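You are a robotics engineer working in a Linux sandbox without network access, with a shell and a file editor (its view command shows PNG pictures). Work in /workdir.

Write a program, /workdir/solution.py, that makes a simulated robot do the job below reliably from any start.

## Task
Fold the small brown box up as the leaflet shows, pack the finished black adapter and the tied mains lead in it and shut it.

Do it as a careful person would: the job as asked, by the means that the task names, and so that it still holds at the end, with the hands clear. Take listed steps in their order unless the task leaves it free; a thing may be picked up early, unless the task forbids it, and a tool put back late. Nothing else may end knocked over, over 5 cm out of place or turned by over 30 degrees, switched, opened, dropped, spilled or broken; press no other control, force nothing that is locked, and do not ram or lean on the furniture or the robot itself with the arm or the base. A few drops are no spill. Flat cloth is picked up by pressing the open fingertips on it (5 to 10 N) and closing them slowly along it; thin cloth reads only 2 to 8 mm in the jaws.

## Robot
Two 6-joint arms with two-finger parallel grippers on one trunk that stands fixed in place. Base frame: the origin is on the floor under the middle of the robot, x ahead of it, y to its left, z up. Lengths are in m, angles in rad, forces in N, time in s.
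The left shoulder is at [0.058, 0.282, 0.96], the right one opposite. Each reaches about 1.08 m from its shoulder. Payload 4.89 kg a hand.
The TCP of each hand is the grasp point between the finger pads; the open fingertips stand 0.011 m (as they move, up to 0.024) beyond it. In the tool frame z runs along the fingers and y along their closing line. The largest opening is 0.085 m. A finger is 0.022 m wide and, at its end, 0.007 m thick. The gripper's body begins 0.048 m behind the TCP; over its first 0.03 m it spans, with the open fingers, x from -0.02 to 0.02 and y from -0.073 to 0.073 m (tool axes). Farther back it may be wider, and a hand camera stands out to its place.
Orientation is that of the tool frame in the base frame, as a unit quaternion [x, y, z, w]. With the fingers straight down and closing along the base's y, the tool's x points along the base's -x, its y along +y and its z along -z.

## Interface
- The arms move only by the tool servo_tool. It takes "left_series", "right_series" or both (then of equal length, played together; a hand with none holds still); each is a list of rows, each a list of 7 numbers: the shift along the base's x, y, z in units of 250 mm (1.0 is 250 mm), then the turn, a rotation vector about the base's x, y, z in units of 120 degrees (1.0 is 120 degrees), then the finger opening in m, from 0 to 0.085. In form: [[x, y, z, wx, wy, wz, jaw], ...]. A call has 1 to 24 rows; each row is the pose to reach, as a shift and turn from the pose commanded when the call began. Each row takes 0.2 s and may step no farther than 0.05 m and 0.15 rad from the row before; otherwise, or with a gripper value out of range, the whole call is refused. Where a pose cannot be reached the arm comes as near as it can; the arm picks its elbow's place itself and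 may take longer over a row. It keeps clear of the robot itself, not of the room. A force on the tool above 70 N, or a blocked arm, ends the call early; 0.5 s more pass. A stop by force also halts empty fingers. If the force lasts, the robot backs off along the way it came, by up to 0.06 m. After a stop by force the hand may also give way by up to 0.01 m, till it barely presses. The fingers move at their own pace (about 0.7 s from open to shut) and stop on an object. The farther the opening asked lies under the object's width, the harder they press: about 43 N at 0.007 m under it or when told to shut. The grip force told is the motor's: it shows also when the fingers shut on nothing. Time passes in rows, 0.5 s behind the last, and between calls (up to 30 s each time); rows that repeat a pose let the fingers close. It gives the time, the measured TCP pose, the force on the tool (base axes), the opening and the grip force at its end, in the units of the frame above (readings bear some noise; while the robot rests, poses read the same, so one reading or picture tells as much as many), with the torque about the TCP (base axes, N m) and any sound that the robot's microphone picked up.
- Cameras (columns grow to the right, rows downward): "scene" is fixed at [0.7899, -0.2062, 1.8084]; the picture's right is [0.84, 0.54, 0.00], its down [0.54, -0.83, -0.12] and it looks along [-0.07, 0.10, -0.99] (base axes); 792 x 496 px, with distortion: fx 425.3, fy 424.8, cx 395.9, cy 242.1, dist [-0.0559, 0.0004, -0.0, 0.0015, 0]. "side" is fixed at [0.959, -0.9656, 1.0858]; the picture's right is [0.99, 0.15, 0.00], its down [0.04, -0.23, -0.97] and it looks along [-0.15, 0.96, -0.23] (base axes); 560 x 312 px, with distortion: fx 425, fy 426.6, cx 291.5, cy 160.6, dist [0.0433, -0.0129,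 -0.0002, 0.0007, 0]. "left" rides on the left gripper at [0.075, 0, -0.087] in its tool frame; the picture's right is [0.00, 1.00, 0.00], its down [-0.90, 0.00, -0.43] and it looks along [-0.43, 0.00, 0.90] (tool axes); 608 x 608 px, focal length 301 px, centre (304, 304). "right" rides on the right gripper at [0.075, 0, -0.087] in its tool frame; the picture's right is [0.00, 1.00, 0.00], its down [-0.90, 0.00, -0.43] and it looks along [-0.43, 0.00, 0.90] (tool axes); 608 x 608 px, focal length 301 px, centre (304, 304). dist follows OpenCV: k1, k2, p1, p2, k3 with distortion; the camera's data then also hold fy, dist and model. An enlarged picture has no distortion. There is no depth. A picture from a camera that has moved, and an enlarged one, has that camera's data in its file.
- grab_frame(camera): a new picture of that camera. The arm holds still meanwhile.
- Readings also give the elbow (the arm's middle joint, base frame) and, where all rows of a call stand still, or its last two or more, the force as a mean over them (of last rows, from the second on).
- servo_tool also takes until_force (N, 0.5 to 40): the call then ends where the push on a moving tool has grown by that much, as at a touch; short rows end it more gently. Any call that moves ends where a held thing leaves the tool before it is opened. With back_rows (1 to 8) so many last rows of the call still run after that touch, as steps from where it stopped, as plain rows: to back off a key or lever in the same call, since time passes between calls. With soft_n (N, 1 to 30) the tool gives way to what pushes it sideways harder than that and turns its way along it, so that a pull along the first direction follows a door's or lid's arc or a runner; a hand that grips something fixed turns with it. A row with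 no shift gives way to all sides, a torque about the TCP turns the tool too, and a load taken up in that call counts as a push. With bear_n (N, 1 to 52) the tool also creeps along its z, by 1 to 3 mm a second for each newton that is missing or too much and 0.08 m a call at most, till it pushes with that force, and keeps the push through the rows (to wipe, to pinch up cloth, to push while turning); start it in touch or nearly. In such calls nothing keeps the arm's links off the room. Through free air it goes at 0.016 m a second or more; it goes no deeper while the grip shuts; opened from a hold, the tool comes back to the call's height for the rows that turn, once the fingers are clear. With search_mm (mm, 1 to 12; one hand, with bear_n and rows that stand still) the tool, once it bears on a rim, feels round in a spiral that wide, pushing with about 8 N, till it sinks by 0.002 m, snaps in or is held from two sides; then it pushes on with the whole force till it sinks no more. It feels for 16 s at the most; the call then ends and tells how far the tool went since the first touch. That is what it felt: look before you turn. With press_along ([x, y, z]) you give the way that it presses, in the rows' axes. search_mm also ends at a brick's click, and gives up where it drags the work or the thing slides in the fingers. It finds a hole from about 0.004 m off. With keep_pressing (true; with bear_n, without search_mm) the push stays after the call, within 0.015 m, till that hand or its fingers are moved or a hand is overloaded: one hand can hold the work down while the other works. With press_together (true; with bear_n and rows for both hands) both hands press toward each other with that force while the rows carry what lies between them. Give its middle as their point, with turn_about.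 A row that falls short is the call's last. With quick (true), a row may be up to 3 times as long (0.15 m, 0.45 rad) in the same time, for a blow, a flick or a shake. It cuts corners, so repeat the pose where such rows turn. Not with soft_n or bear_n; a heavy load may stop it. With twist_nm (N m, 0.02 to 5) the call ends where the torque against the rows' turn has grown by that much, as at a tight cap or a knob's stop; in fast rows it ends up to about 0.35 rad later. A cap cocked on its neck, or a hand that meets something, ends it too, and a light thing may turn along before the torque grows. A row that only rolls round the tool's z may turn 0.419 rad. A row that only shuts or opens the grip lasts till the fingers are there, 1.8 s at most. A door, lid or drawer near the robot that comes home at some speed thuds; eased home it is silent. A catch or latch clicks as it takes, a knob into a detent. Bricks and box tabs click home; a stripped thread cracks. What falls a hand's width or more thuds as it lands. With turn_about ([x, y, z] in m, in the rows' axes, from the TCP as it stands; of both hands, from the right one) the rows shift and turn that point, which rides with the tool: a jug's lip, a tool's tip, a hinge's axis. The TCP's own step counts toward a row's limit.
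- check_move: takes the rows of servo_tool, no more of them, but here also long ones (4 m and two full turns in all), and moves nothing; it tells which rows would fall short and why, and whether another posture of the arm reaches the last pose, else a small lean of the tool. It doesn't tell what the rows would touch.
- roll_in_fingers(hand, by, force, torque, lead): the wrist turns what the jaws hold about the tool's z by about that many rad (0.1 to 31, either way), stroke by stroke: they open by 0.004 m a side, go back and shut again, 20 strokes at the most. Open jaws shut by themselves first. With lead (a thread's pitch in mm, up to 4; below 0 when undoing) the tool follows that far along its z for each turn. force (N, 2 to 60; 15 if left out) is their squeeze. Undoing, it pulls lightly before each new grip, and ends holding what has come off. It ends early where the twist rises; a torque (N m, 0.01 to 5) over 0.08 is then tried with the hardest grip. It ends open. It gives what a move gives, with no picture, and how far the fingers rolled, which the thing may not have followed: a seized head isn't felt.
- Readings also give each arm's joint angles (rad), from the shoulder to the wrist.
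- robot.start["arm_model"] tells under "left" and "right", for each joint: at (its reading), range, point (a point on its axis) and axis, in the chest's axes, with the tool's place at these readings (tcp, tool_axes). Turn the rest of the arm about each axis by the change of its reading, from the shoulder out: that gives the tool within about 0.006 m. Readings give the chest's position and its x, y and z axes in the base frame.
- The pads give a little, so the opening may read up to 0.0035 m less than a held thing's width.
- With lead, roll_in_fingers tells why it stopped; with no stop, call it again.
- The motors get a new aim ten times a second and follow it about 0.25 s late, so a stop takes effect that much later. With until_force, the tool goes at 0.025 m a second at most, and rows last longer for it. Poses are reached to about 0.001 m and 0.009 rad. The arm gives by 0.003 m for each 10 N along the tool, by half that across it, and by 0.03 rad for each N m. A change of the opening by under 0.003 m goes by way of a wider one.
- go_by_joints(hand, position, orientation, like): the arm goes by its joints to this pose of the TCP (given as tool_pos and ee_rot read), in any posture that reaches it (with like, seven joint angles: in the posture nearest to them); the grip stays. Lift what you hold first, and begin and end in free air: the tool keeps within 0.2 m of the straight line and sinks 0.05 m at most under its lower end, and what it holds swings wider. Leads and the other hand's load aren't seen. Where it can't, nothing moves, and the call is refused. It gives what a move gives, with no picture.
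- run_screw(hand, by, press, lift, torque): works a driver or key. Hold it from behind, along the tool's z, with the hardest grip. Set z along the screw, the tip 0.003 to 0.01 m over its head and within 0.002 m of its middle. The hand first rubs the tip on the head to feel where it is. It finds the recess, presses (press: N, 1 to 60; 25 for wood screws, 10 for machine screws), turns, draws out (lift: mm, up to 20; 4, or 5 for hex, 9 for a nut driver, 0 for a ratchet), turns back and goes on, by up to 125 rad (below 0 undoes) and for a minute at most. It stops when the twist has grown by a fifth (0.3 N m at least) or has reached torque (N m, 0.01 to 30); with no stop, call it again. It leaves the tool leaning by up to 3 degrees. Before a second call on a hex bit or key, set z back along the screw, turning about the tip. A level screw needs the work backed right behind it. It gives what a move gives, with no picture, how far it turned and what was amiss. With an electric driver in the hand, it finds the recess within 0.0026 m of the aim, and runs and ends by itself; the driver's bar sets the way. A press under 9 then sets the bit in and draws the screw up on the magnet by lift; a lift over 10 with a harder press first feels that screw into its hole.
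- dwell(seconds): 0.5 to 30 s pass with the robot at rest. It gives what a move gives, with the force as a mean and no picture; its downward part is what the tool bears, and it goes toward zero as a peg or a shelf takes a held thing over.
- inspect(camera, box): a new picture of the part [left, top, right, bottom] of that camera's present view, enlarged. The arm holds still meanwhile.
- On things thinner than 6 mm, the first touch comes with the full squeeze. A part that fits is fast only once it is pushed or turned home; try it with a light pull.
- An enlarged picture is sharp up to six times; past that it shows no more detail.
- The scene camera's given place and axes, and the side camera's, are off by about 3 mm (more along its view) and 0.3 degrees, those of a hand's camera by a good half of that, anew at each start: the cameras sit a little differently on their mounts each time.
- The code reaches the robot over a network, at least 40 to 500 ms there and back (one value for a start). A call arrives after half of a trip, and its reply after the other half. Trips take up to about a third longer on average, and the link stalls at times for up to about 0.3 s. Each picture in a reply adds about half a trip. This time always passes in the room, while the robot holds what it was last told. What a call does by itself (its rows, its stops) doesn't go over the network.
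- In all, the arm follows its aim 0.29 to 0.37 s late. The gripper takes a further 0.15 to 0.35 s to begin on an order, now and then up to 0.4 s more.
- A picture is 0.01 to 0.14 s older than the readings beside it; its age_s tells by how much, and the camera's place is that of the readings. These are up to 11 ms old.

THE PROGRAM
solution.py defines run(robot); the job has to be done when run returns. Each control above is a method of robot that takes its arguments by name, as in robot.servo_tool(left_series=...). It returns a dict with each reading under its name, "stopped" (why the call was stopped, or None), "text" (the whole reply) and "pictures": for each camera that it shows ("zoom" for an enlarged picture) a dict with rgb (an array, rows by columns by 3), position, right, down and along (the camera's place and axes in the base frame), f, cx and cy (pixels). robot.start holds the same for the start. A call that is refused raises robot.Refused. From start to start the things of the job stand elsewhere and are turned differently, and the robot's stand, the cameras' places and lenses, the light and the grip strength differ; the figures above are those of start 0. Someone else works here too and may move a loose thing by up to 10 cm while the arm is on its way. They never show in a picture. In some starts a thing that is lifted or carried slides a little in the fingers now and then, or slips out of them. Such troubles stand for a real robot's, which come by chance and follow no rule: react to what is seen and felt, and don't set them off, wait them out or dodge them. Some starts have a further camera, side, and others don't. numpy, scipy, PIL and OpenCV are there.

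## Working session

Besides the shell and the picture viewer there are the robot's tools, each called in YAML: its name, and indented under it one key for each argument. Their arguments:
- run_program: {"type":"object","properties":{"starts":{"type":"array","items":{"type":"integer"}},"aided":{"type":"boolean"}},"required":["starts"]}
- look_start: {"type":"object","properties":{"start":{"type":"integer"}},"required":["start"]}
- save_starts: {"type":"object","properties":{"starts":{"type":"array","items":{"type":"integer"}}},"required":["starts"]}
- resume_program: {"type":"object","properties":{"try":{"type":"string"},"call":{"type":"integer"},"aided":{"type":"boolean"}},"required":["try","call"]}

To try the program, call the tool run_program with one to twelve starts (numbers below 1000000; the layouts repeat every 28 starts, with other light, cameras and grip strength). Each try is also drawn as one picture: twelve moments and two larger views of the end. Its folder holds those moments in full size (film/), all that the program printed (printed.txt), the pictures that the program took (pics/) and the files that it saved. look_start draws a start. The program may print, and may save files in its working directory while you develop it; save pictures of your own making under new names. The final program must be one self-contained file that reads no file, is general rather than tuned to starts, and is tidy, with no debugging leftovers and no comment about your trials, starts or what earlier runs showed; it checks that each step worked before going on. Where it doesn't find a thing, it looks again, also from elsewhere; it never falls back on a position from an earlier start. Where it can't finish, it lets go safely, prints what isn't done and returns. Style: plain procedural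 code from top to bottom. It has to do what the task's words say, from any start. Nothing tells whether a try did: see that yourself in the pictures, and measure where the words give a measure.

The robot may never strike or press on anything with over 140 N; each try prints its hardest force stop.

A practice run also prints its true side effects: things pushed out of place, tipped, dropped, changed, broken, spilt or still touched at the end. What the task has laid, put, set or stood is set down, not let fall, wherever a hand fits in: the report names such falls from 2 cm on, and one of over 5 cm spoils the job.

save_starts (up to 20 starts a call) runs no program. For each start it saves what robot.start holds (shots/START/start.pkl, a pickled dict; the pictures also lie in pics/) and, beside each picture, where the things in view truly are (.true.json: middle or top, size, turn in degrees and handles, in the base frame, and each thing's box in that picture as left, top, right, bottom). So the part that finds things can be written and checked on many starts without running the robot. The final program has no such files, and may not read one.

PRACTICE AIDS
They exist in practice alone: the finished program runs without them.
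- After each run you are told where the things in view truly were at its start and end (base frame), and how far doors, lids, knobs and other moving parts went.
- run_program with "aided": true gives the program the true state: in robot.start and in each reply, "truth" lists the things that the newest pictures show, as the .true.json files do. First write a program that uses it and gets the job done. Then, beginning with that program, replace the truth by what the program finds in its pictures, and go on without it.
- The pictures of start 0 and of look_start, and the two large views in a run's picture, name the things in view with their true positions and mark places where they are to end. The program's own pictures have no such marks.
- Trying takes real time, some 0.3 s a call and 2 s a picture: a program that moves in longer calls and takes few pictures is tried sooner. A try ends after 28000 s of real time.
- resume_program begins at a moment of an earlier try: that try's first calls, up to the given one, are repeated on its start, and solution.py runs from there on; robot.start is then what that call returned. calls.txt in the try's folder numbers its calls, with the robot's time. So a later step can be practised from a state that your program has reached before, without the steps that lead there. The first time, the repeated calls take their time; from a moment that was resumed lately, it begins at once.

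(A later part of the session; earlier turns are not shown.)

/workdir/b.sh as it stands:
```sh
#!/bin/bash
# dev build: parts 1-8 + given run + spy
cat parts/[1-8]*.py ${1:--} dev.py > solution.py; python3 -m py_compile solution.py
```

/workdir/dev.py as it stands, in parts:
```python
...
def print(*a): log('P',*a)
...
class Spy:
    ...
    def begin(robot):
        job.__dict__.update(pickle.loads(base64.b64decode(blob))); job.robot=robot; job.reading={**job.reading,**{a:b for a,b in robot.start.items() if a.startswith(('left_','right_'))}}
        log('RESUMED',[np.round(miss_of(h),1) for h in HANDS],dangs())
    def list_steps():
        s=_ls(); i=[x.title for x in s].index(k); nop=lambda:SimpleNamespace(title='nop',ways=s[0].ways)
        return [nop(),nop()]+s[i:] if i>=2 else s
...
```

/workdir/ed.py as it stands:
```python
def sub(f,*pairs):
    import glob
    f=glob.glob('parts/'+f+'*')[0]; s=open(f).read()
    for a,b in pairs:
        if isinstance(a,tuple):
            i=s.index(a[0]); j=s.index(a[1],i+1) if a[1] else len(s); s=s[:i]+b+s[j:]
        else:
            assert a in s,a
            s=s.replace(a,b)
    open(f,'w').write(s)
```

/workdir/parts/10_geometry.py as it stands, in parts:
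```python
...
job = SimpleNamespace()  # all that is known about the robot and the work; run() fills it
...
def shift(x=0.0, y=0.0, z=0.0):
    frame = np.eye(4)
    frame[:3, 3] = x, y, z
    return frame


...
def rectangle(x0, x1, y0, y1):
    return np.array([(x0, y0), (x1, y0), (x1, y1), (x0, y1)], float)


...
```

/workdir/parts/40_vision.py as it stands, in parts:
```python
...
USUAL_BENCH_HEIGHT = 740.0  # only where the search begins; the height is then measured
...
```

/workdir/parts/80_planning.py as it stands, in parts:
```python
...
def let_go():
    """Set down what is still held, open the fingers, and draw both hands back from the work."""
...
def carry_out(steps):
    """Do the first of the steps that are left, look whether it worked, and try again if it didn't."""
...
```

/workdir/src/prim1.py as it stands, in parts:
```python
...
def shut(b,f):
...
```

```bash
cd /workdir && cat dev.py rs.py off.py; ls runs | tail -12
```

```text
import pickle,traceback,builtins,time
np.set_printoptions(precision=1,suppress=True,linewidth=200)
def log(*a):
    with open('log.txt','a') as f: f.write(' '.join(('%.2f'%x if isinstance(x,float) else str(x)) for x in a)+'\n')
def print(*a): log('P',*a)
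AB={'left side':'LS','right side':'RS','left front ear':'LF','right front ear':'RF','left back ear':'LB','right back ear':'RB','front wall':'FW','wall top':'WT','inner wall':'IW','back wall':'BW','lid':'LID','left lid wing':'LW','right lid wing':'RW','lid flap':'FL'}
TR={}; OA={}
def upd(r):
    for t in r.get('truth',[]): TR[t['name'].replace('small brown box ','')]=t
def dangs():
    o=[]
    for n,a in AB.items():
        if n in TR and abs(TR[n]['now']-OA.get(a,0))>=1: OA[a]=TR[n]['now']; o.append('%s=%.0f'%(a,OA[a]))
    return ' '.join(o)
class Spy:
    def __init__(s,r): s.r=r; s.start=r.start; s.Refused=r.Refused; s.n=0; upd(r.start)
    def __getattr__(s,k):
        def f(**kw):
            r=getattr(s.r,k)(**kw); s.n+=1; upd(r)
            st=[x for x in traceback.extract_stack()[:-1] if x.name not in('follow','move','<lambda>','look','wait','<listcomp>','carry_out','run')][-2:]
            where='>'.join(x.name for x in st)
            if k in('grab_frame','inspect'):
                pickle.dump(dict(pic={c:{a:b for a,b in p.items()} for c,p in r['pictures'].items()},job={a:b for a,b in job.__dict__.items() if a!='robot'},truth=dict(TR),where=where),open('p%03d.pkl'%s.n,'wb'))
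                log('   .',s.n,where,'pic',kw['camera'],dangs())
            elif k!='check_move':
                ex=' | '.join(l for l in r['text'].split('\n') if not l.startswith(('t:','left_','right_','chest','left joints','right joints','stops so')))[:170]
                o=''
                if 'as much as was asked' in ex and 'heard' not in r['text'] and 'leant' not in r['text']: ex=''; o='TOUCH'
                for h in HANDS:
                    if h+'_series' in kw and hasattr(job,'box'):
                        old=job.reading; job.reading=r; I=np.linalg.inv(job.box)
                        o+=' %s %s F%s j%.1f'%(h[0],carry(I,tip_of(measured_pose(h))),I[:3,:3]@force_on(h),measured_pose(h)[1]); job.reading=old
                log('   !' if ex else '   .',s.n,'%.0f'%r['t'],where,re.sub(r' +',' ',o),dangs(),ex)
            return r
        return f
def true_thing(T,n):
    t=T['finished black adapter' if n=='adapter' else 'tied mains lead']
    return placed(t['centre'][0]*1000,t['centre'][1]*1000,t['yaw']+90*(n=='adapter'),740)@shift(10.7 if n=='adapter' else 8)
def true_box(T):
    M={'lid':(0,176.7),'lid flap':(0,259.2),'inner wall':(0,-150.2),'front wall':(0,-90),'back wall':(0,90.3)}
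    A=[(0,0)];B=[T['small brown box']['centre'][:2]]
    for n,p in {'left side':(-86,0),'right side':(86,0),'back wall':(0,62.2),'front wall':(0,-62.2)}.items():
        if n in T: A.append(p);B.append(T[n]['pivot'][:2])
    for n,p in M.items():
        if n in T and T[n]['centre'][2]<0.743 and abs(T[n]['now'])<2: A.append(p);B.append(T[n]['centre'][:2])
    za=np.array(A)@[1,1j];zb=np.array(B)@[1000,1000j]
    a=np.angle(((zb-zb.mean())*np.conj(za-za.mean())).sum()); o=zb.mean()-za.mean()*np.exp(1j*a)
    return placed(o.real,o.imag,np.degrees(a),740)

def short(p): return AB.get(p.replace('wing','lid wing').replace('flap','lid flap'),p)
_lb=locate_box
def locate_box(views,panels=()):
    ok=_lb(views,panels)
    if 'small brown box' in TR:
        e=np.array(within(true_box(TR),job.box)); true={a:TR[n]['now'] for n,a in AB.items() if n in TR}
        log('S','' if ok else 'NOTSEEN','%.2f'%fit_box(views,job.box,job.angles)[0],re.sub(' +',' ',str(e)),*['%s=%.0f(%.0f)'%(short(p),true.get(short(p),-999),job.angles.get(p,0)) for p in list(PANELS)[1:] if p in panels or abs(true.get(short(p),0)-job.angles.get(p,0))>9])
    else: log('S','' if ok else 'NOTSEEN',*['%s(%.0f)'%(short(p),job.angles.get(p,0)) for p in panels])
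    return ok
def wrapped(n,tag):
    g=globals()[n]
    def f(*a):
        r=g(*a); log(*tag(r,*a)); return r
    globals()[n]=f
def terr(n): return np.array(within(true_thing(TR,n),job.things[n])).round() if TR and n in job.things else ''
wrapped('look_closely',lambda r,n,*a:('C',n,r,terr(n)))
wrapped('slide_box',lambda r,p:('B slid to',np.array(within(job.bench,job.box@shift(y=52))).round()))
wrapped('take_to',lambda r,n,p:('T',n,r.hand,np.array(within(job.box,job.things[n])).round()))
wrapped('carry_out',lambda r,s:('D %.0f'%job.reading['t'],s[0].title))
_run=run
def run(robot):
    try: _run(Spy(robot))
    except Exception: log(traceback.format_exc())
RESUME=None
def resume(blob,k):
    import base64
    global begin,list_steps
    _ls=list_steps
    def begin(robot):
        job.__dict__.update(pickle.loads(base64.b64decode(blob))); job.robot=robot; job.reading={**job.reading,**{a:b for a,b in robot.start.items() if a.startswith(('left_','right_'))}}
        log('RESUMED',[np.round(miss_of(h),1) for h in HANDS],dangs())
    def list_steps():
        s=_ls(); i=[x.title for x in s].index(k); nop=lambda:SimpleNamespace(title='nop',ways=s[0].ways)
        return [nop(),nop()]+s[i:] if i>=2 else s
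    _co=globals()['carry_out']
    globals()['carry_out']=lambda s: None if s[0].title=='nop' else _co(s)
# rs.py run_dir 'title of next step' : builds solution.py that resumes after the last D before that step; prints call number
import sys,re,pickle,base64,os
d,title=sys.argv[1:3]; L=open(f'runs/{d}/log.txt').read().split('\n')
exec(open('off.py').read()); T=[s.title for s in list_steps()]; title=[t for t in T if title in t][0]; prev=T[T.index(title)-1]
end=max(i for i,l in enumerate(L) if l.startswith('D') and (prev in l or (T.index(title)==2 and l.endswith(' side'))))
n=max(int(l.split()[1]) for l in L[:end] if ' pic ' in l)
j=pickle.load(open(f'runs/{d}/p{n:03d}.pkl','rb'))['job']; j['reading']={a:b for a,b in j['reading'].items() if a not in('pictures','truth')}
os.system('./b.sh parts/90_run.py')
open('solution.py','a').write(f'resume({base64.b64encode(pickle.dumps(j))!r},{title!r})\n'); print(d,'spy call',n)
import glob,time,sys,pickle
from lay import truth,start
exec(compile(''.join(open(f).read() for f in sorted(glob.glob('parts/[1-8]*.py'))),'sol','exec'))
np.set_printoptions(precision=1,suppress=True,linewidth=200)
def setup(i):
    s=start(i); job.reading=s; job.mount_error={c:np.eye(4) for c in('left','right','scene')}
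    job.shoulder={h:(np.array(s['arm_model'][h]['point'][0])+s['chest position'])*1000 for h in HANDS}
    return s
def load(f):
    d=pickle.load(open(f,'rb')); job.__dict__.update(d['job']); c,p=list(d['pic'].items())[0]
    v=make_view(d.get('camera',c),p); v.truth=d['truth']; v.where=d['where']; return v
def true_thing(T,n):
    t=T['finished black adapter' if n=='adapter' else 'tied mains lead']
    return placed(t['centre'][0]*1000,t['centre'][1]*1000,t['yaw']+90*(n=='adapter'),740)@shift(10.7 if n=='adapter' else 8)
def true_box(T):
    M={'lid':(0,176.7),'lid flap':(0,259.2),'inner wall':(0,-150.2),'front wall':(0,-90),'back wall':(0,90.3)}
    A=[(0,0)];B=[T['small brown box']['centre'][:2]]
    for n,p in {'left side':(-86,0),'right side':(86,0),'back wall':(0,62.2),'front wall':(0,-62.2)}.items():
        if n in T: A.append(p);B.append(T[n]['pivot'][:2])
    for n,p in M.items():
        if n in T and T[n]['centre'][2]<0.743 and abs(T[n]['now'])<2: A.append(p);B.append(T[n]['centre'][:2])
    za=np.array(A)@[1,1j];zb=np.array(B)@[1000,1000j]
    a=np.angle(((zb-zb.mean())*np.conj(za-za.mean())).sum()); o=zb.mean()-za.mean()*np.exp(1j*a)
    return placed(o.real,o.imag,np.degrees(a),740)
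029_start23
029_start3
029_start8
030_start23
031_start23
032_start23
033_start0
033_start11
033_start16
033_start23
033_start3
033_start8
```

```bash
cd /workdir && python3 - <<'E'
from ed import sub
sub('40',("(rectangle(-4.7, -0.9, -27, 28), 0.4), (rectangle(4.5, 43, -2, 26), 0.8)]),","(np.array([(-8, -27), (2.5, -27), (-0.9, 28), (-4.7, 28)]), 0.25),\n               (rectangle(4.5, 43, -2, 26), 0.8)]),"))
sub('50',("score > 0.42","score > 0.39"))
E
cat > parts/90_run.py <<'E'

def run(robot):
    steps = list_steps()
    try:
        begin(robot)
        steps[:2] = sorted(steps[:2], key=lambda step: -max(map(room_of, step.ways(job.box))))
        while steps:
            carry_out(steps)
            steps.pop(0)
        print("The box is folded, packed and shut.")
    except (Setback, robot.Refused) as trouble:
        print(f"Stopped: {trouble}. Not done: {', '.join(step.title for step in steps)}.")
        with suppress(Setback, robot.Refused):
            let_go()
E
python3 - <<'E'
from ed import sub
sub('80',("    job.angles, job.things, job.packed = {}, {}, set()\n","    job.angles, job.things, job.packed, job.bench = {}, {}, set(), shift(z=USUAL_BENCH_HEIGHT)\n"))
E
./b.sh parts/90_run.py
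```

```text
(no output)
```

run_program:
  starts: [0,3,8,11,23,1,2,4,5,6]
  aided: true

```text
start 0: the program ran to its end; ended at 398 s after 146 calls; force stops 0; side effects: none; picture: runs/034_start0/film.png
truly, at the start (base frame, m): small brown box middle [0.701, -0.053, 0.741], turned -113.0 degrees; finished black adapter middle [1.051, -0.259, 0.764], turned 167.0 degrees; small brown box inside top [0.702, -0.054, 0.742], turned -113.0 degrees; tied mains lead middle [0.632, 0.242, 0.754], turned 117.0 degrees; line lamp switch rocker middle [0.873, 0.307, 1.193], turned to 7.0 degrees (shut -7.0, open 7.0); small brown box left front ear middle [0.664, 0.086, 0.741], turned to -0.0 degrees (shut 90.0, open 0.0); leaflet middle [0.93, 0.113, 0.883], turned -44.0 degrees; small brown box left side middle [0.746, 0.052, 0.741], turned to -0.0 degrees (shut 90.0, open 0.0); small brown box left back ear middle [0.828, 0.016, 0.741], turned to 0.0 degrees (shut 90.0, open 0.0); small brown box right back ear middle [0.739, -0.193, 0.741], turned to 0.0 degrees (shut 90.0, open 0.0); small brown box inner wall middle [0.563, 0.006, 0.741], turned to -0.0 degrees (shut 90.0, open 0.0); small brown box wall top middle [0.59, -0.006, 0.741], turned to -0.0 degrees (shut 90.0, open 0.0); small brown box front wall middle [0.618, -0.018, 0.741], turned to -0.0 degrees (shut 90.0, open 0.0); small brown box right lid wing middle [0.826, -0.219, 0.741], turned to 0.0 degrees (shut 90.0, open 0.0); small brown box right side middle [0.656, -0.158, 0.741], turned to -0.0 degrees (shut 90.0, open 0.0); small brown box right front ear middle [0.575, -0.123, 0.741], turned to -0.0 degrees (shut 90.0, open 0.0)
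truly, at the end (base frame, m): small brown box middle [0.701, -0.061, 0.741], turned -110.0 degrees; finished black adapter middle [1.051, -0.259, 0.764], turned 167.0 degrees; small brown box inside top [0.702, -0.061, 0.742], turned -110.0 degrees; tied mains lead middle [0.54, 0.249, 0.754], turned 91.0 degrees; small brown box left front ear middle [0.664, 0.013, 0.768], turned to 89.6 degrees (shut 90.0, open 0.0); small brown box left side middle [0.731, 0.019, 0.769], turned to 91.1 degrees (shut 90.0, open 0.0); small brown box wall top middle [0.644, -0.04, 0.797], turned to 87.3 degrees (shut 90.0, open 0.0); small brown box front wall middle [0.642, -0.039, 0.769], turned to 89.5 degrees (shut 90.0, open 0.0); small brown box inner wall middle [0.647, -0.041, 0.77], turned to 91.9 degrees (shut 90.0, open 0.0); small brown box right lid wing middle [0.834, -0.22, 0.741], turned to 0.0 degrees (shut 90.0, open 0.0); small brown box right back ear middle [0.738, -0.134, 0.768], turned to 89.5 degrees (shut 90.0, open 0.0); small brown box lid middle [0.866, -0.122, 0.741], turned to -0.1 degrees (shut 90.0, open 0.0); small brown box lid flap middle [0.944, -0.151, 0.741], turned to 0.0 degrees (shut 90.0, open 0.0); small brown box right front ear middle [0.625, -0.093, 0.768], turned to 89.6 degrees (shut 90.0, open 0.0); small brown box right side middle [0.671, -0.141, 0.769], turned to 91.3 degrees (shut 90.0, open 0.0); small brown box back wall middle [0.785, -0.092, 0.741], turned to 0.1 degrees (shut 90.0, open 0.0)
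truly, parts that move: line lamp switch rocker turns from -7 (shut) to 7 (open) degrees: 7 at the start, 7 to 7 on the way, 7 at the end; small brown box left front ear turns from 90 (shut) to 0 (open) degrees: -0 at the start, -57.7 to 150.1 on the way, 89.6 at the end; small brown box left side turns from 90 (shut) to 0 (open) degrees: -0 at the start, -0 to 157.2 on the way, 91.1 at the end; small brown box left back ear turns from 90 (shut) to 0 (open) degrees: 0 at the start, -57.6 to 149.7 on the way, 88.9 at the end; small brown box right back ear turns from 90 (shut) to 0 (open) degrees: 0 at the start, -66.2 to 150.5 on the way, 89.5 at the end; small brown box inner wall turns from 90 (shut) to 0 (open) degrees: -0 at the start, -0 to 108.3 on the way, 91.9 at the end; small brown box wall top turns from 90 (shut) to 0 (open) degrees: -0 at the start, -0.6 to 102.4 on the way, 87.3 at the end; small brown box front wall turns from 90 (shut) to 0 (open) degrees: -0 at the start, -0.6 to 90.5 on the way, 89.5 at the end

start 3: the program ran to its end; ended at 53 s after 26 calls; force stops 0; side effects: none; picture: runs/034_start3/film.png
truly, at the start (base frame, m): small brown box middle [0.724, -0.144, 0.741], turned 71.0 degrees; finished black adapter middle [0.907, -0.317, 0.764], turned -150.0 degrees; small brown box inside top [0.722, -0.143, 0.742], turned 71.0 degrees; tied mains lead middle [0.433, 0.162, 0.754], turned 87.0 degrees; small brown box left back ear middle [0.603, -0.223, 0.741], turned to 0.0 degrees (shut 90.0, open 0.0); small brown box left lid wing middle [0.52, -0.184, 0.741], turned to 0.0 degrees (shut 90.0, open 0.0); small brown box left side middle [0.687, -0.252, 0.741], turned to -0.0 degrees (shut 90.0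, open 0.0); small brown box right lid wing middle [0.586, 0.011, 0.741], turned to 0.0 degrees (shut 90.0, open 0.0); small brown box back wall middle [0.638, -0.115, 0.741], turned to -0.0 degrees (shut 90.0, open 0.0); small brown box lid middle [0.556, -0.088, 0.741], turned to -0.0 degrees (shut 90.0, open 0.0); small brown box right back ear middle [0.675, -0.008, 0.741], turned to 0.0 degrees (shut 90.0, open 0.0); leaflet middle [0.83, 0.104, 0.883], turned -41.0 degrees; small brown box left front ear middle [0.772, -0.28, 0.741], turned to -0.0 degrees (shut 90.0, open 0.0); small brown box lid flap middle [0.478, -0.061, 0.741], turned to -0.0 degrees (shut 90.0, open 0.0); small brown box front wall middle [0.809, -0.173, 0.741], turned to -0.0 degrees (shut 90.0, open 0.0); small brown box right side middle [0.76, -0.036, 0.741], turned to -0.0 degrees (shut 90.0, open 0.0)
truly, at the end (base frame, m): small brown box middle [0.724, -0.144, 0.741], turned 71.0 degrees; finished black adapter middle [0.909, -0.363, 0.764], turned -132.0 degrees; small brown box inside top [0.722, -0.143, 0.742], turned 71.0 degrees; tied mains lead middle [0.433, 0.162, 0.754], turned 87.0 degrees; small brown box left front ear middle [0.772, -0.28, 0.741], turned to -0.0 degrees (shut 90.0, open 0.0); small brown box inner wall middle [0.866, -0.192, 0.741], turned to -0.0 degrees (shut 90.0, open 0.0); small brown box wall top middle [0.838, -0.182, 0.741], turned to -0.0 degrees (shut 90.0, open 0.0); white adapter cover middle [1.02, -0.553, 0.749], turned 48.0 degrees; white adapter cover middle [1.09, -0.491, 0.749], turned 43.0 degrees; small brown box front wall middle [0.809, -0.173, 0.741], turned to -0.0 degrees (shut 90.0, open 0.0); white adapter cover middle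 [1.151, -0.419, 0.749], turned 46.0 degrees; small brown box left side middle [0.687, -0.252, 0.741], turned to 0.0 degrees (shut 90.0, open 0.0); small brown box right front ear middle [0.844, -0.064, 0.741], turned to -0.0 degrees (shut 90.0, open 0.0); small brown box right lid wing middle [0.586, 0.011, 0.741], turned to -0.0 degrees (shut 90.0, open 0.0); small brown box left back ear middle [0.603, -0.223, 0.741], turned to 0.0 degrees (shut 90.0, open 0.0); open white adapter middle [1.214, -0.561, 0.764], turned -45.0 degrees
truly, parts that move: small brown box left back ear turns from 90 (shut) to 0 (open) degrees: 0 at the start, 0 to 0 on the way, 0 at the end; small brown box left lid wing turns from 90 (shut) to 0 (open) degrees: 0 at the start, 0 to 0 on the way, -0 at the end; small brown box left side turns from 90 (shut) to 0 (open) degrees: -0 at the start, -0 to -0 on the way, 0 at the end; small brown box right lid wing turns from 90 (shut) to 0 (open) degrees: 0 at the start, 0 to 0 on the way, -0 at the end; small brown box back wall turns from 90 (shut) to 0 (open) degrees: -0 at the start, -0 to -0 on the way, 0 at the end; small brown box lid turns from 90 (shut) to 0 (open) degrees: -0 at the start, -0 to -0 on the way, -0 at the end; small brown box right back ear turns from 90 (shut) to 0 (open) degrees: 0 at the start, 0 to 0 on the way, 0 at the end; small brown box left front ear turns from 90 (shut) to 0 (open) degrees: -0 at the start, -0 to -0 on the way, -0 at the end

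start 8: the program ran to its end; ended at 93 s after 43 calls; force stops 0; side effects: none; picture: runs/034_start8/film.png
truly, at the start (base frame, m): small brown box middle [0.439, -0.484, 0.741], turned 32.0 degrees; finished black adapter middle [0.532, -0.769, 0.764], turned -90.0 degrees; small brown box inside top [0.438, -0.483, 0.742], turned 32.0 degrees; tied mains lead middle [0.372, -0.047, 0.754], turned 168.0 degrees; small brown box right lid wing middle [0.432, -0.276, 0.741], turned to 0.0 degrees (shut 90.0, open 0.0); white adapter cover middle [0.38, -1.012, 0.749], turned 3.0 degrees; small brown box lid flap middle [0.302, -0.264, 0.741], turned to -0.0 degrees (shut 90.0, open 0.0); white adapter cover middle [0.474, -1.018, 0.749], turned -2.0 degrees; small brown box right back ear middle [0.488, -0.348, 0.741], turned to 0.0 degrees (shut 90.0, open 0.0); small brown box lid middle [0.346, -0.334, 0.741], turned to -0.0 degrees (shut 90.0, open 0.0); white adapter cover middle [0.568, -1.01, 0.749], turned 1.0 degrees; line lamp switch rocker middle [0.785, -0.25, 1.193], turned to 7.0 degrees (shut -7.0, open 7.0); small brown box back wall middle [0.391, -0.407, 0.741], turned to -0.0 degrees (shut 90.0, open 0.0); small brown box left front ear middle [0.389, -0.619, 0.741], turned to -0.0 degrees (shut 90.0, open 0.0); white coiled lead middle [0.331, -1.176, 0.745], turned -175.0 degrees; small brown box right side middle [0.536, -0.424, 0.741], turned to -0.0 degrees (shut 90.0, open 0.0)
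truly, at the end (base frame, m): small brown box middle [0.438, -0.485, 0.741], turned 31.0 degrees; finished black adapter middle [0.607, -0.785, 0.764], turned -43.0 degrees; small brown box inside top [0.438, -0.484, 0.742], turned 31.0 degrees; tied mains lead middle [0.372, -0.047, 0.754], turned 168.0 degrees; small brown box inner wall middle [0.517, -0.614, 0.741], turned to -0.0 degrees (shut 90.0, open 0.0); small brown box wall top middle [0.501, -0.588, 0.741], turned to -0.0 degrees (shut 90.0, open 0.0); white adapter cover middle [0.568, -1.01, 0.749], turned 1.0 degrees; small brown box front wall middle [0.485, -0.562, 0.741], turned to 0.0 degrees (shut 90.0, open 0.0); small brown box right front ear middle [0.568, -0.502, 0.77], turned to -40.0 degrees (shut 90.0, open 0.0); white adapter cover middle [0.474, -1.018, 0.749], turned -2.0 degrees; small brown box left front ear middle [0.387, -0.62, 0.741], turned to -0.0 degrees (shut 90.0, open 0.0); line lamp switch rocker middle [0.785, -0.25, 1.193], turned to 7.0 degrees (shut -7.0, open 7.0); white adapter cover middle [0.38, -1.012, 0.749], turned 3.0 degrees; leaflet middle [0.686, -0.44, 0.883], turned -90.0 degrees; small brown box right back ear middle [0.483, -0.362, 0.77], turned to -39.9 degrees (shut 90.0, open 0.0); small brown box right lid wing middle [0.433, -0.278, 0.741], turned to -0.0 degrees (shut 90.0, open 0.0)
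truly, parts that move: small brown box right lid wing turns from 90 (shut) to 0 (open) degrees: 0 at the start, 0 to 0 on the way, -0 at the end; small brown box lid flap turns from 90 (shut) to 0 (open) degrees: -0 at the start, -0 to -0 on the way, 0 at the end; small brown box right back ear turns from 90 (shut) to 0 (open) degrees: 0 at the start, -71.4 to 0.1 on the way, -39.9 at the end; small brown box lid turns from 90 (shut) to 0 (open) degrees: -0 at the start, -0.1 to -0 on the way, -0.1 at the end; line lamp switch rocker turns from -7 (shut) to 7 (open) degrees: 7 at the start, 7 to 7 on the way, 7 at the end; small brown box back wall turns from 90 (shut) to 0 (open) degrees: -0 at the start, -0 to 0.2 on the way, 0.1 at the end; small brown box left front ear turns from 90 (shut) to 0 (open) degrees: -0 at the start, -0 to -0 on the way, -0 at the end; small brown box right side turns from 90 (shut) to 0 (open) degrees: -0 at the start, -0 to 161 on the way, 95.5 at the end

start 11: the program ran to its end; ended at 83 s after 40 calls; force stops 0; side effects: none; picture: runs/034_start11/film.png
truly, at the start (base frame, m): small brown box middle [0.474, -0.402, 0.741], turned 3.0 degrees; finished black adapter middle [0.531, -0.71, 0.764], turned 81.0 degrees; small brown box inside top [0.474, -0.401, 0.742], turned 3.0 degrees; tied mains lead middle [0.556, -0.047, 0.754], turned 12.0 degrees; small brown box lid flap middle [0.462, -0.143, 0.741], turned to -0.0 degrees (shut 90.0, open 0.0); small brown box right lid wing middle [0.569, -0.218, 0.741], turned to 0.0 degrees (shut 90.0, open 0.0); small brown box left side middle [0.36, -0.407, 0.741], turned to -0.0 degrees (shut 90.0, open 0.0); small brown box left front ear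 middle [0.364, -0.496, 0.741], turned to -0.0 degrees (shut 90.0, open 0.0); small brown box front wall middle [0.478, -0.492, 0.741], turned to -0.0 degrees (shut 90.0, open 0.0); small brown box wall top middle [0.479, -0.522, 0.741], turned to -0.0 degrees (shut 90.0, open 0.0); small brown box lid middle [0.466, -0.225, 0.741], turned to -0.0 degrees (shut 90.0, open 0.0); small brown box left back ear middle [0.356, -0.318, 0.741], turned to 0.0 degrees (shut 90.0, open 0.0); small brown box inner wall middle [0.481, -0.552, 0.741], turned to -0.0 degrees (shut 90.0, open 0.0); small brown box back wall middle [0.47, -0.312, 0.741], turned to -0.0 degrees (shut 90.0, open 0.0); small brown box right side middle [0.588, -0.397, 0.741], turned to -0.0 degrees (shut 90.0, open 0.0); small brown box right front ear middle [0.592, -0.486, 0.741], turned to -0.0 degrees (shut 90.0, open 0.0)
truly, at the end (base frame, m): small brown box middle [0.473, -0.402, 0.741], turned 2.0 degrees; finished black adapter middle [0.531, -0.71, 0.764], turned 81.0 degrees; small brown box inside top [0.473, -0.401, 0.742], turned 2.0 degrees; tied mains lead middle [0.655, -0.031, 0.754], turned 0.0 degrees; small brown box right lid wing middle [0.569, -0.218, 0.741], turned to 0.0 degrees (shut 90.0, open 0.0); small brown box lid flap middle [0.462, -0.143, 0.741], turned to 0.0 degrees (shut 90.0, open 0.0); small brown box lid middle [0.466, -0.225, 0.741], turned to -0.1 degrees (shut 90.0, open 0.0); small brown box right back ear middle [0.572, -0.315, 0.77], turned to -39.8 degrees (shut 90.0, open 0.0); small brown box right front ear middle [0.579, -0.48, 0.77], turned to -39.9 degrees (shut 90.0, open 0.0); small brown box inner wall middle [0.48, -0.552, 0.741], turned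 to -0.0 degrees (shut 90.0, open 0.0); small brown box wall top middle [0.479, -0.522, 0.741], turned to -0.0 degrees (shut 90.0, open 0.0); small brown box back wall middle [0.47, -0.312, 0.741], turned to 0.1 degrees (shut 90.0, open 0.0); small brown box front wall middle [0.477, -0.492, 0.741], turned to -0.0 degrees (shut 90.0, open 0.0); leaflet middle [0.763, -0.386, 0.883], turned -93.0 degrees; small brown box right side middle [0.557, -0.398, 0.769], turned to 95.5 degrees (shut 90.0, open 0.0); small brown box left lid wing middle [0.362, -0.227, 0.741], turned to -0.0 degrees (shut 90.0, open 0.0)
truly, parts that move: small brown box lid flap turns from 90 (shut) to 0 (open) degrees: -0 at the start, -0 to -0 on the way, 0 at the end; small brown box right lid wing turns from 90 (shut) to 0 (open) degrees: 0 at the start, 0 to 0 on the way, 0 at the end; small brown box left side turns from 90 (shut) to 0 (open) degrees: -0 at the start, -0 to 0.1 on the way, 0.1 at the end; small brown box left front ear turns from 90 (shut) to 0 (open) degrees: -0 at the start, -0 to -0 on the way, -0 at the end; small brown box front wall turns from 90 (shut) to 0 (open) degrees: -0 at the start, -0 to -0 on the way, -0 at the end; small brown box wall top turns from 90 (shut) to 0 (open) degrees: -0 at the start, -0 to -0 on the way, -0 at the end; small brown box lid turns from 90 (shut) to 0 (open) degrees: -0 at the start, -0.1 to -0 on the way, -0.1 at the end; small brown box left back ear turns from 90 (shut) to 0 (open) degrees: 0 at the start, 0 to 0.1 on the way, 0.1 at the end

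start 23: the program ran to its end; ended at 573 s after 205 calls; force stops 0; side effects: none; picture: runs/034_start23/film.png
truly, at the start (base frame, m): small brown box middle [0.734, -0.043, 0.741], turned 60.0 degrees; finished black adapter middle [1.004, -0.217, 0.764], turned -173.0 degrees; small brown box inside top [0.733, -0.042, 0.742], turned 60.0 degrees; tied mains lead middle [0.45, 0.175, 0.754], turned -81.0 degrees; small brown box lid flap middle [0.509, 0.086, 0.741], turned to -0.0 degrees (shut 90.0, open 0.0); small brown box right lid wing middle [0.629, 0.137, 0.741], turned to 0.0 degrees (shut 90.0, open 0.0); small brown box lid middle [0.581, 0.045, 0.741], turned to -0.0 degrees (shut 90.0, open 0.0); small brown box right back ear middle [0.713, 0.1, 0.741], turned to 0.0 degrees (shut 90.0, open 0.0); small brown box back wall middle [0.656, 0.002, 0.741], turned to -0.0 degrees (shut 90.0, open 0.0); small brown box left lid wing middle [0.526, -0.043, 0.741], turned to 0.0 degrees (shut 90.0, open 0.0); small brown box left back ear middle [0.6, -0.097, 0.741], turned to 0.0 degrees (shut 90.0, open 0.0); small brown box left side middle [0.677, -0.142, 0.741], turned to -0.0 degrees (shut 90.0, open 0.0); small brown box left front ear middle [0.754, -0.186, 0.741], turned to -0.0 degrees (shut 90.0, open 0.0); small brown box right side middle [0.791, 0.056, 0.741], turned to -0.0 degrees (shut 90.0, open 0.0); line lamp switch rocker middle [0.838, 0.343, 1.193], turned to 7.0 degrees (shut -7.0, open 7.0); leaflet middle [0.947, 0.123, 0.883], turned -45.0 degrees
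truly, at the end (base frame, m): small brown box middle [0.716, -0.077, 0.741], turned 36.0 degrees; finished black adapter middle [1.004, -0.217, 0.764], turned -173.0 degrees; small brown box inside top [0.715, -0.076, 0.742], turned 36.0 degrees; tied mains lead middle [0.467, 0.218, 0.754], turned -89.0 degrees; small brown box lid flap middle [0.566, 0.133, 0.756], turned to 16.5 degrees (shut 90.0, open 0.0); small brown box left lid wing middle [0.545, 0.021, 0.767], turned to 91.6 degrees (shut 90.0, open 0.0); small brown box lid middle [0.613, 0.067, 0.746], turned to -0.2 degrees (shut 90.0, open 0.0); small brown box right lid wing middle [0.678, 0.116, 0.767], turned to 92.8 degrees (shut 90.0, open 0.0); small brown box wall top middle [0.751, -0.125, 0.797], turned to 88.0 degrees (shut 90.0, open 0.0); small brown box back wall middle [0.664, -0.003, 0.742], turned to 2.7 degrees (shut 90.0, open 0.0); small brown box front wall middle [0.752, -0.127, 0.769], turned to 89.5 degrees (shut 90.0, open 0.0); small brown box right front ear middle [0.797, -0.093, 0.768], turned to 89.6 degrees (shut 90.0, open 0.0); small brown box inner wall middle [0.749, -0.123, 0.77], turned to 91.2 degrees (shut 90.0, open 0.0); small brown box left back ear middle [0.636, -0.06, 0.768], turned to 89.3 degrees (shut 90.0, open 0.0); small brown box left front ear middle [0.705, -0.158, 0.768], turned to 89.6 degrees (shut 90.0, open 0.0); small brown box right back ear middle [0.727, 0.005, 0.768], turned to 88.9 degrees (shut 90.0, open 0.0)
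truly, parts that move: small brown box lid flap turns from 90 (shut) to 0 (open) degrees: -0 at the start, -0 to 40.2 on the way, 16.5 at the end; small brown box right lid wing turns from 90 (shut) to 0 (open) degrees: 0 at the start, 0 to 155.5 on the way, 92.8 at the end; small brown box lid turns from 90 (shut) to 0 (open) degrees: -0 at the start, -1.1 to 15 on the way, -0.2 at the end; small brown box right back ear turns from 90 (shut) to 0 (open) degrees: 0 at the start, -74.3 to 149.9 on the way, 88.9 at the end; small brown box back wall turns from 90 (shut) to 0 (open) degrees: -0 at the start, -0.5 to 90.4 on the way, 2.7 at the end; small brown box left lid wing turns from 90 (shut) to 0 (open) degrees: 0 at the start, 0 to 153.6 on the way, 91.6 at the end; small brown box left back ear turns from 90 (shut) to 0 (open) degrees: 0 at the start, -69.8 to 150.2 on the way, 89.3 at the end; small brown box left side turns from 90 (shut) to 0 (open) degrees: -0 at the start, -0 to 160.6 on the way, 91.1 at the end

start 1: the program ran to its end; ended at 426 s after 153 calls; force stops 0; side effects: none; picture: runs/034_start1/film.png
truly, at the start (base frame, m): small brown box middle [0.636, -0.123, 0.741], turned 52.0 degrees; finished black adapter middle [0.957, -0.31, 0.764], turned -23.0 degrees; small brown box inside top [0.635, -0.122, 0.742], turned 52.0 degrees; tied mains lead middle [0.383, 0.116, 0.754], turned 34.0 degrees; small brown box right lid wing middle [0.558, 0.07, 0.741], turned to 0.0 degrees (shut 90.0, open 0.0); small brown box right back ear middle [0.636, 0.021, 0.741], turned to 0.0 degrees (shut 90.0, open 0.0); small brown box lid flap middle [0.432, 0.037, 0.741], turned to -0.0 degrees (shut 90.0, open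 0.0); small brown box lid middle [0.497, -0.014, 0.741], turned to -0.0 degrees (shut 90.0, open 0.0); small brown box back wall middle [0.565, -0.067, 0.741], turned to -0.0 degrees (shut 90.0, open 0.0); line lamp switch rocker middle [0.802, 0.237, 1.193], turned to 7.0 degrees (shut -7.0, open 7.0); small brown box left side middle [0.565, -0.213, 0.741], turned to -0.0 degrees (shut 90.0, open 0.0); small brown box right side middle [0.706, -0.034, 0.741], turned to -0.0 degrees (shut 90.0, open 0.0); small brown box left back ear middle [0.495, -0.157, 0.741], turned to 0.0 degrees (shut 90.0, open 0.0); small brown box left lid wing middle [0.43, -0.093, 0.741], turned to 0.0 degrees (shut 90.0, open 0.0); leaflet middle [0.853, 0.019, 0.883], turned -43.0 degrees; small brown box left front ear middle [0.635, -0.268, 0.741], turned to -0.0 degrees (shut 90.0, open 0.0)
truly, at the end (base frame, m): small brown box middle [0.638, -0.124, 0.741], turned 46.0 degrees; finished black adapter middle [0.957, -0.31, 0.764], turned -23.0 degrees; small brown box inside top [0.637, -0.124, 0.742], turned 46.0 degrees; tied mains lead middle [0.439, 0.188, 0.754], turned -136.0 degrees; small brown box lid flap middle [0.451, 0.055, 0.741], turned to 0.0 degrees (shut 90.0, open 0.0); small brown box right lid wing middle [0.58, 0.075, 0.741], turned to 0.1 degrees (shut 90.0, open 0.0); small brown box lid middle [0.511, -0.002, 0.741], turned to -0.2 degrees (shut 90.0, open 0.0); small brown box left lid wing middle [0.437, -0.074, 0.741], turned to 0.0 degrees (shut 90.0, open 0.0); small brown box back wall middle [0.573, -0.062, 0.741], turned to 0.1 degrees (shut 90.0, open 0.0); small brown box right back ear middle [0.633, -0.042, 0.768], turned to 89.2 degrees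 (shut 90.0, open 0.0); small brown box left back ear middle [0.556, -0.123, 0.768], turned to 89.0 degrees (shut 90.0, open 0.0); small brown box wall top middle [0.681, -0.166, 0.797], turned to 88.5 degrees (shut 90.0, open 0.0); small brown box right side middle [0.697, -0.063, 0.769], turned to 91.3 degrees (shut 90.0, open 0.0); small brown box front wall middle [0.683, -0.168, 0.769], turned to 89.5 degrees (shut 90.0, open 0.0); small brown box right front ear middle [0.72, -0.126, 0.768], turned to 89.6 degrees (shut 90.0, open 0.0); small brown box inner wall middle [0.679, -0.164, 0.77], turned to 90.7 degrees (shut 90.0, open 0.0)
truly, parts that move: small brown box right lid wing turns from 90 (shut) to 0 (open) degrees: 0 at the start, 0 to 0.1 on the way, 0.1 at the end; small brown box right back ear turns from 90 (shut) to 0 (open) degrees: 0 at the start, -66.3 to 150 on the way, 89.2 at the end; small brown box lid flap turns from 90 (shut) to 0 (open) degrees: -0 at the start, -0 to -0 on the way, 0 at the end; small brown box lid turns from 90 (shut) to 0 (open) degrees: -0 at the start, -0.2 to -0 on the way, -0.2 at the end; small brown box back wall turns from 90 (shut) to 0 (open) degrees: -0 at the start, -0.2 to 2 on the way, 0.1 at the end; line lamp switch rocker turns from -7 (shut) to 7 (open) degrees: 7 at the start, 7 to 7 on the way, 7 at the end; small brown box left side turns from 90 (shut) to 0 (open) degrees: -0 at the start, -0 to 161.5 on the way, 91.2 at the end; small brown box right side turns from 90 (shut) to 0 (open) degrees: -0 at the start, -0 to 159.6 on the way, 91.3 at the end

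start 2: the program ran to its end; ended at 649 s after 238 calls; force stops 0; side effects: none; picture: runs/034_start2/film.png
truly, at the start (base frame, m): small brown box middle [0.677, 0.073, 0.741], turned 82.0 degrees; finished black adapter middle [0.993, -0.192, 0.764], turned 74.0 degrees; small brown box inside top [0.676, 0.073, 0.742], turned 82.0 degrees; tied mains lead middle [0.561, 0.328, 0.754], turned 20.0 degrees; line lamp switch rocker middle [0.838, 0.413, 1.193], turned to 7.0 degrees (shut -7.0, open 7.0); small brown box left back ear middle [0.574, -0.028, 0.741], turned to 0.0 degrees (shut 90.0, open 0.0); small brown box left lid wing middle [0.485, -0.006, 0.741], turned to 0.0 degrees (shut 90.0, open 0.0); small brown box left side middle [0.662, -0.04, 0.741], turned to -0.0 degrees (shut 90.0, open 0.0); small brown box right back ear middle [0.604, 0.198, 0.741], turned to 0.0 degrees (shut 90.0, open 0.0); small brown box right lid wing middle [0.512, 0.199, 0.741], turned to 0.0 degrees (shut 90.0, open 0.0); small brown box right side middle [0.692, 0.186, 0.741], turned to -0.0 degrees (shut 90.0, open 0.0); small brown box left front ear middle [0.751, -0.051, 0.741], turned to -0.0 degrees (shut 90.0, open 0.0); small brown box back wall middle [0.588, 0.085, 0.741], turned to -0.0 degrees (shut 90.0, open 0.0); small brown box lid middle [0.502, 0.096, 0.741], turned to -0.0 degrees (shut 90.0, open 0.0); small brown box right front ear middle [0.78, 0.174, 0.741], turned to -0.0 degrees (shut 90.0, open 0.0); small brown box lid flap middle [0.421, 0.107, 0.741], turned to -0.0 degrees (shut 90.0, open 0.0)
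truly, at the end (base frame, m): small brown box middle [0.72, 0.0, 0.741], turned 36.0 degrees; finished black adapter middle [0.719, 0.002, 0.765], turned -53.0 degrees; small brown box inside top [0.72, 0.001, 0.742], turned 36.0 degrees; tied mains lead middle [0.561, 0.328, 0.754], turned 20.0 degrees; small brown box wall top middle [0.756, -0.048, 0.797], turned to 87.5 degrees (shut 90.0, open 0.0); small brown box inner wall middle [0.754, -0.046, 0.77], turned to 91.7 degrees (shut 90.0, open 0.0); small brown box front wall middle [0.757, -0.05, 0.769], turned to 89.5 degrees (shut 90.0, open 0.0); small brown box right back ear middle [0.73, 0.082, 0.768], turned to 89.0 degrees (shut 90.0, open 0.0); small brown box right side middle [0.789, 0.051, 0.769], turned to 91.3 degrees (shut 90.0, open 0.0); small brown box right front ear middle [0.801, -0.015, 0.768], turned to 89.6 degrees (shut 90.0, open 0.0); small brown box left back ear middle [0.64, 0.016, 0.768], turned to 89.4 degrees (shut 90.0, open 0.0); small brown box left front ear middle [0.711, -0.081, 0.768], turned to 89.6 degrees (shut 90.0, open 0.0); small brown box left side middle [0.651, -0.05, 0.769], turned to 91.1 degrees (shut 90.0, open 0.0); small brown box back wall middle [0.669, 0.071, 0.754], turned to 27.7 degrees (shut 90.0, open 0.0); small brown box lid middle [0.624, 0.132, 0.794], turned to 0.1 degrees (shut 90.0, open 0.0); small brown box right lid wing middle [0.693, 0.175, 0.814], turned to 93.3 degrees (shut 90.0, open 0.0)
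truly, parts that move: line lamp switch rocker turns from -7 (shut) to 7 (open) degrees: 7 at the start, 7 to 7 on the way, 7 at the end; small brown box left back ear turns from 90 (shut) to 0 (open) degrees: 0 at the start, -72.8 to 150.1 on the way, 89.4 at the end; small brown box left lid wing turns from 90 (shut) to 0 (open) degrees: 0 at the start, 0 to 153.9 on the way, 91.6 at the end; small brown box left side turns from 90 (shut) to 0 (open) degrees: -0 at the start, -0 to 161.4 on the way, 91.1 at the end; small brown box right back ear turns from 90 (shut) to 0 (open) degrees: 0 at the start, -71.3 to 149.7 on the way, 89 at the end; small brown box right lid wing turns from 90 (shut) to 0 (open) degrees: 0 at the start, 0 to 157 on the way, 93.3 at the end; small brown box right side turns from 90 (shut) to 0 (open) degrees: -0 at the start, -0 to 161 on the way, 91.3 at the end; small brown box left front ear turns from 90 (shut) to 0 (open) degrees: -0 at the start, -72.6 to 150.4 on the way, 89.6 at the end

start 4: the program ran to its end; ended at 87 s after 42 calls; force stops 0; side effects: none; picture: runs/034_start4/film.png
truly, at the start (base frame, m): small brown box middle [0.626, -0.001, 0.741], turned 60.0 degrees; finished black adapter middle [0.836, -0.162, 0.764], turned -175.0 degrees; small brown box inside top [0.625, 0.0, 0.742], turned 60.0 degrees; tied mains lead middle [0.535, 0.414, 0.754], turned -81.0 degrees; small brown box left front ear middle [0.646, -0.144, 0.741], turned to -0.0 degrees (shut 90.0, open 0.0); leaflet middle [0.827, 0.24, 0.883], turned -44.0 degrees; small brown box left side middle [0.569, -0.1, 0.741], turned to -0.0 degrees (shut 90.0, open 0.0); small brown box right back ear middle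 [0.605, 0.142, 0.741], turned to 0.0 degrees (shut 90.0, open 0.0); small brown box front wall middle [0.704, -0.046, 0.741], turned to -0.0 degrees (shut 90.0, open 0.0); small brown box wall top middle [0.73, -0.061, 0.741], turned to -0.0 degrees (shut 90.0, open 0.0); small brown box inner wall middle [0.756, -0.076, 0.741], turned to -0.0 degrees (shut 90.0, open 0.0); small brown box right lid wing middle [0.521, 0.179, 0.741], turned to 0.0 degrees (shut 90.0, open 0.0); small brown box right side middle [0.683, 0.098, 0.741], turned to -0.0 degrees (shut 90.0, open 0.0); small brown box left back ear middle [0.492, -0.055, 0.741], turned to 0.0 degrees (shut 90.0, open 0.0); small brown box back wall middle [0.548, 0.044, 0.741], turned to -0.0 degrees (shut 90.0, open 0.0); small brown box lid middle [0.473, 0.087, 0.741], turned to -0.0 degrees (shut 90.0, open 0.0)
truly, at the end (base frame, m): small brown box middle [0.626, -0.001, 0.741], turned 60.0 degrees; finished black adapter middle [0.898, -0.162, 0.764], turned -178.0 degrees; small brown box inside top [0.625, -0.001, 0.742], turned 60.0 degrees; tied mains lead middle [0.535, 0.414, 0.754], turned -81.0 degrees; small brown box inner wall middle [0.756, -0.076, 0.741], turned to -0.0 degrees (shut 90.0, open 0.0); small brown box wall top middle [0.73, -0.061, 0.741], turned to -0.0 degrees (shut 90.0, open 0.0); small brown box front wall middle [0.704, -0.046, 0.741], turned to 0.0 degrees (shut 90.0, open 0.0); small brown box right front ear middle [0.748, 0.046, 0.77], turned to -39.4 degrees (shut 90.0, open 0.0); small brown box left front ear middle [0.646, -0.144, 0.741], turned to -0.0 degrees (shut 90.0, open 0.0); white adapter cover middle [1.09, -0.349, 0.749], turned 43.0 degrees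; white adapter cover middle [1.151, -0.277, 0.749], turned 46.0 degrees; small brown box right back ear middle [0.605, 0.128, 0.77], turned to -39.3 degrees (shut 90.0, open 0.0); small brown box right lid wing middle [0.522, 0.178, 0.741], turned to 0.0 degrees (shut 90.0, open 0.0); small brown box right side middle [0.667, 0.071, 0.769], turned to 95.5 degrees (shut 90.0, open 0.0); small brown box left side middle [0.569, -0.1, 0.741], turned to 0.1 degrees (shut 90.0, open 0.0); small brown box lid middle [0.473, 0.087, 0.741], turned to -0.1 degrees (shut 90.0, open 0.0)
truly, parts that move: small brown box left front ear turns from 90 (shut) to 0 (open) degrees: -0 at the start, -0 to -0 on the way, -0 at the end; small brown box left side turns from 90 (shut) to 0 (open) degrees: -0 at the start, -0 to 0.1 on the way, 0.1 at the end; small brown box right back ear turns from 90 (shut) to 0 (open) degrees: 0 at the start, -71 to 0.1 on the way, -39.3 at the end; small brown box front wall turns from 90 (shut) to 0 (open) degrees: -0 at the start, -0 to -0 on the way, 0 at the end; small brown box wall top turns from 90 (shut) to 0 (open) degrees: -0 at the start, -0 to -0 on the way, -0 at the end; small brown box inner wall turns from 90 (shut) to 0 (open) degrees: -0 at the start, -0 to -0 on the way, -0 at the end; small brown box right lid wing turns from 90 (shut) to 0 (open) degrees: 0 at the start, 0 to 0 on the way, 0 at the end; small brown box right side turns from 90 (shut) to 0 (open) degrees: -0 at the start, -0 to 161 on the way, 95.5 at the end

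start 5: the program ran to its end; ended at 43 s after 26 calls; force stops 0; side effects: none; picture: runs/034_start5/film.png
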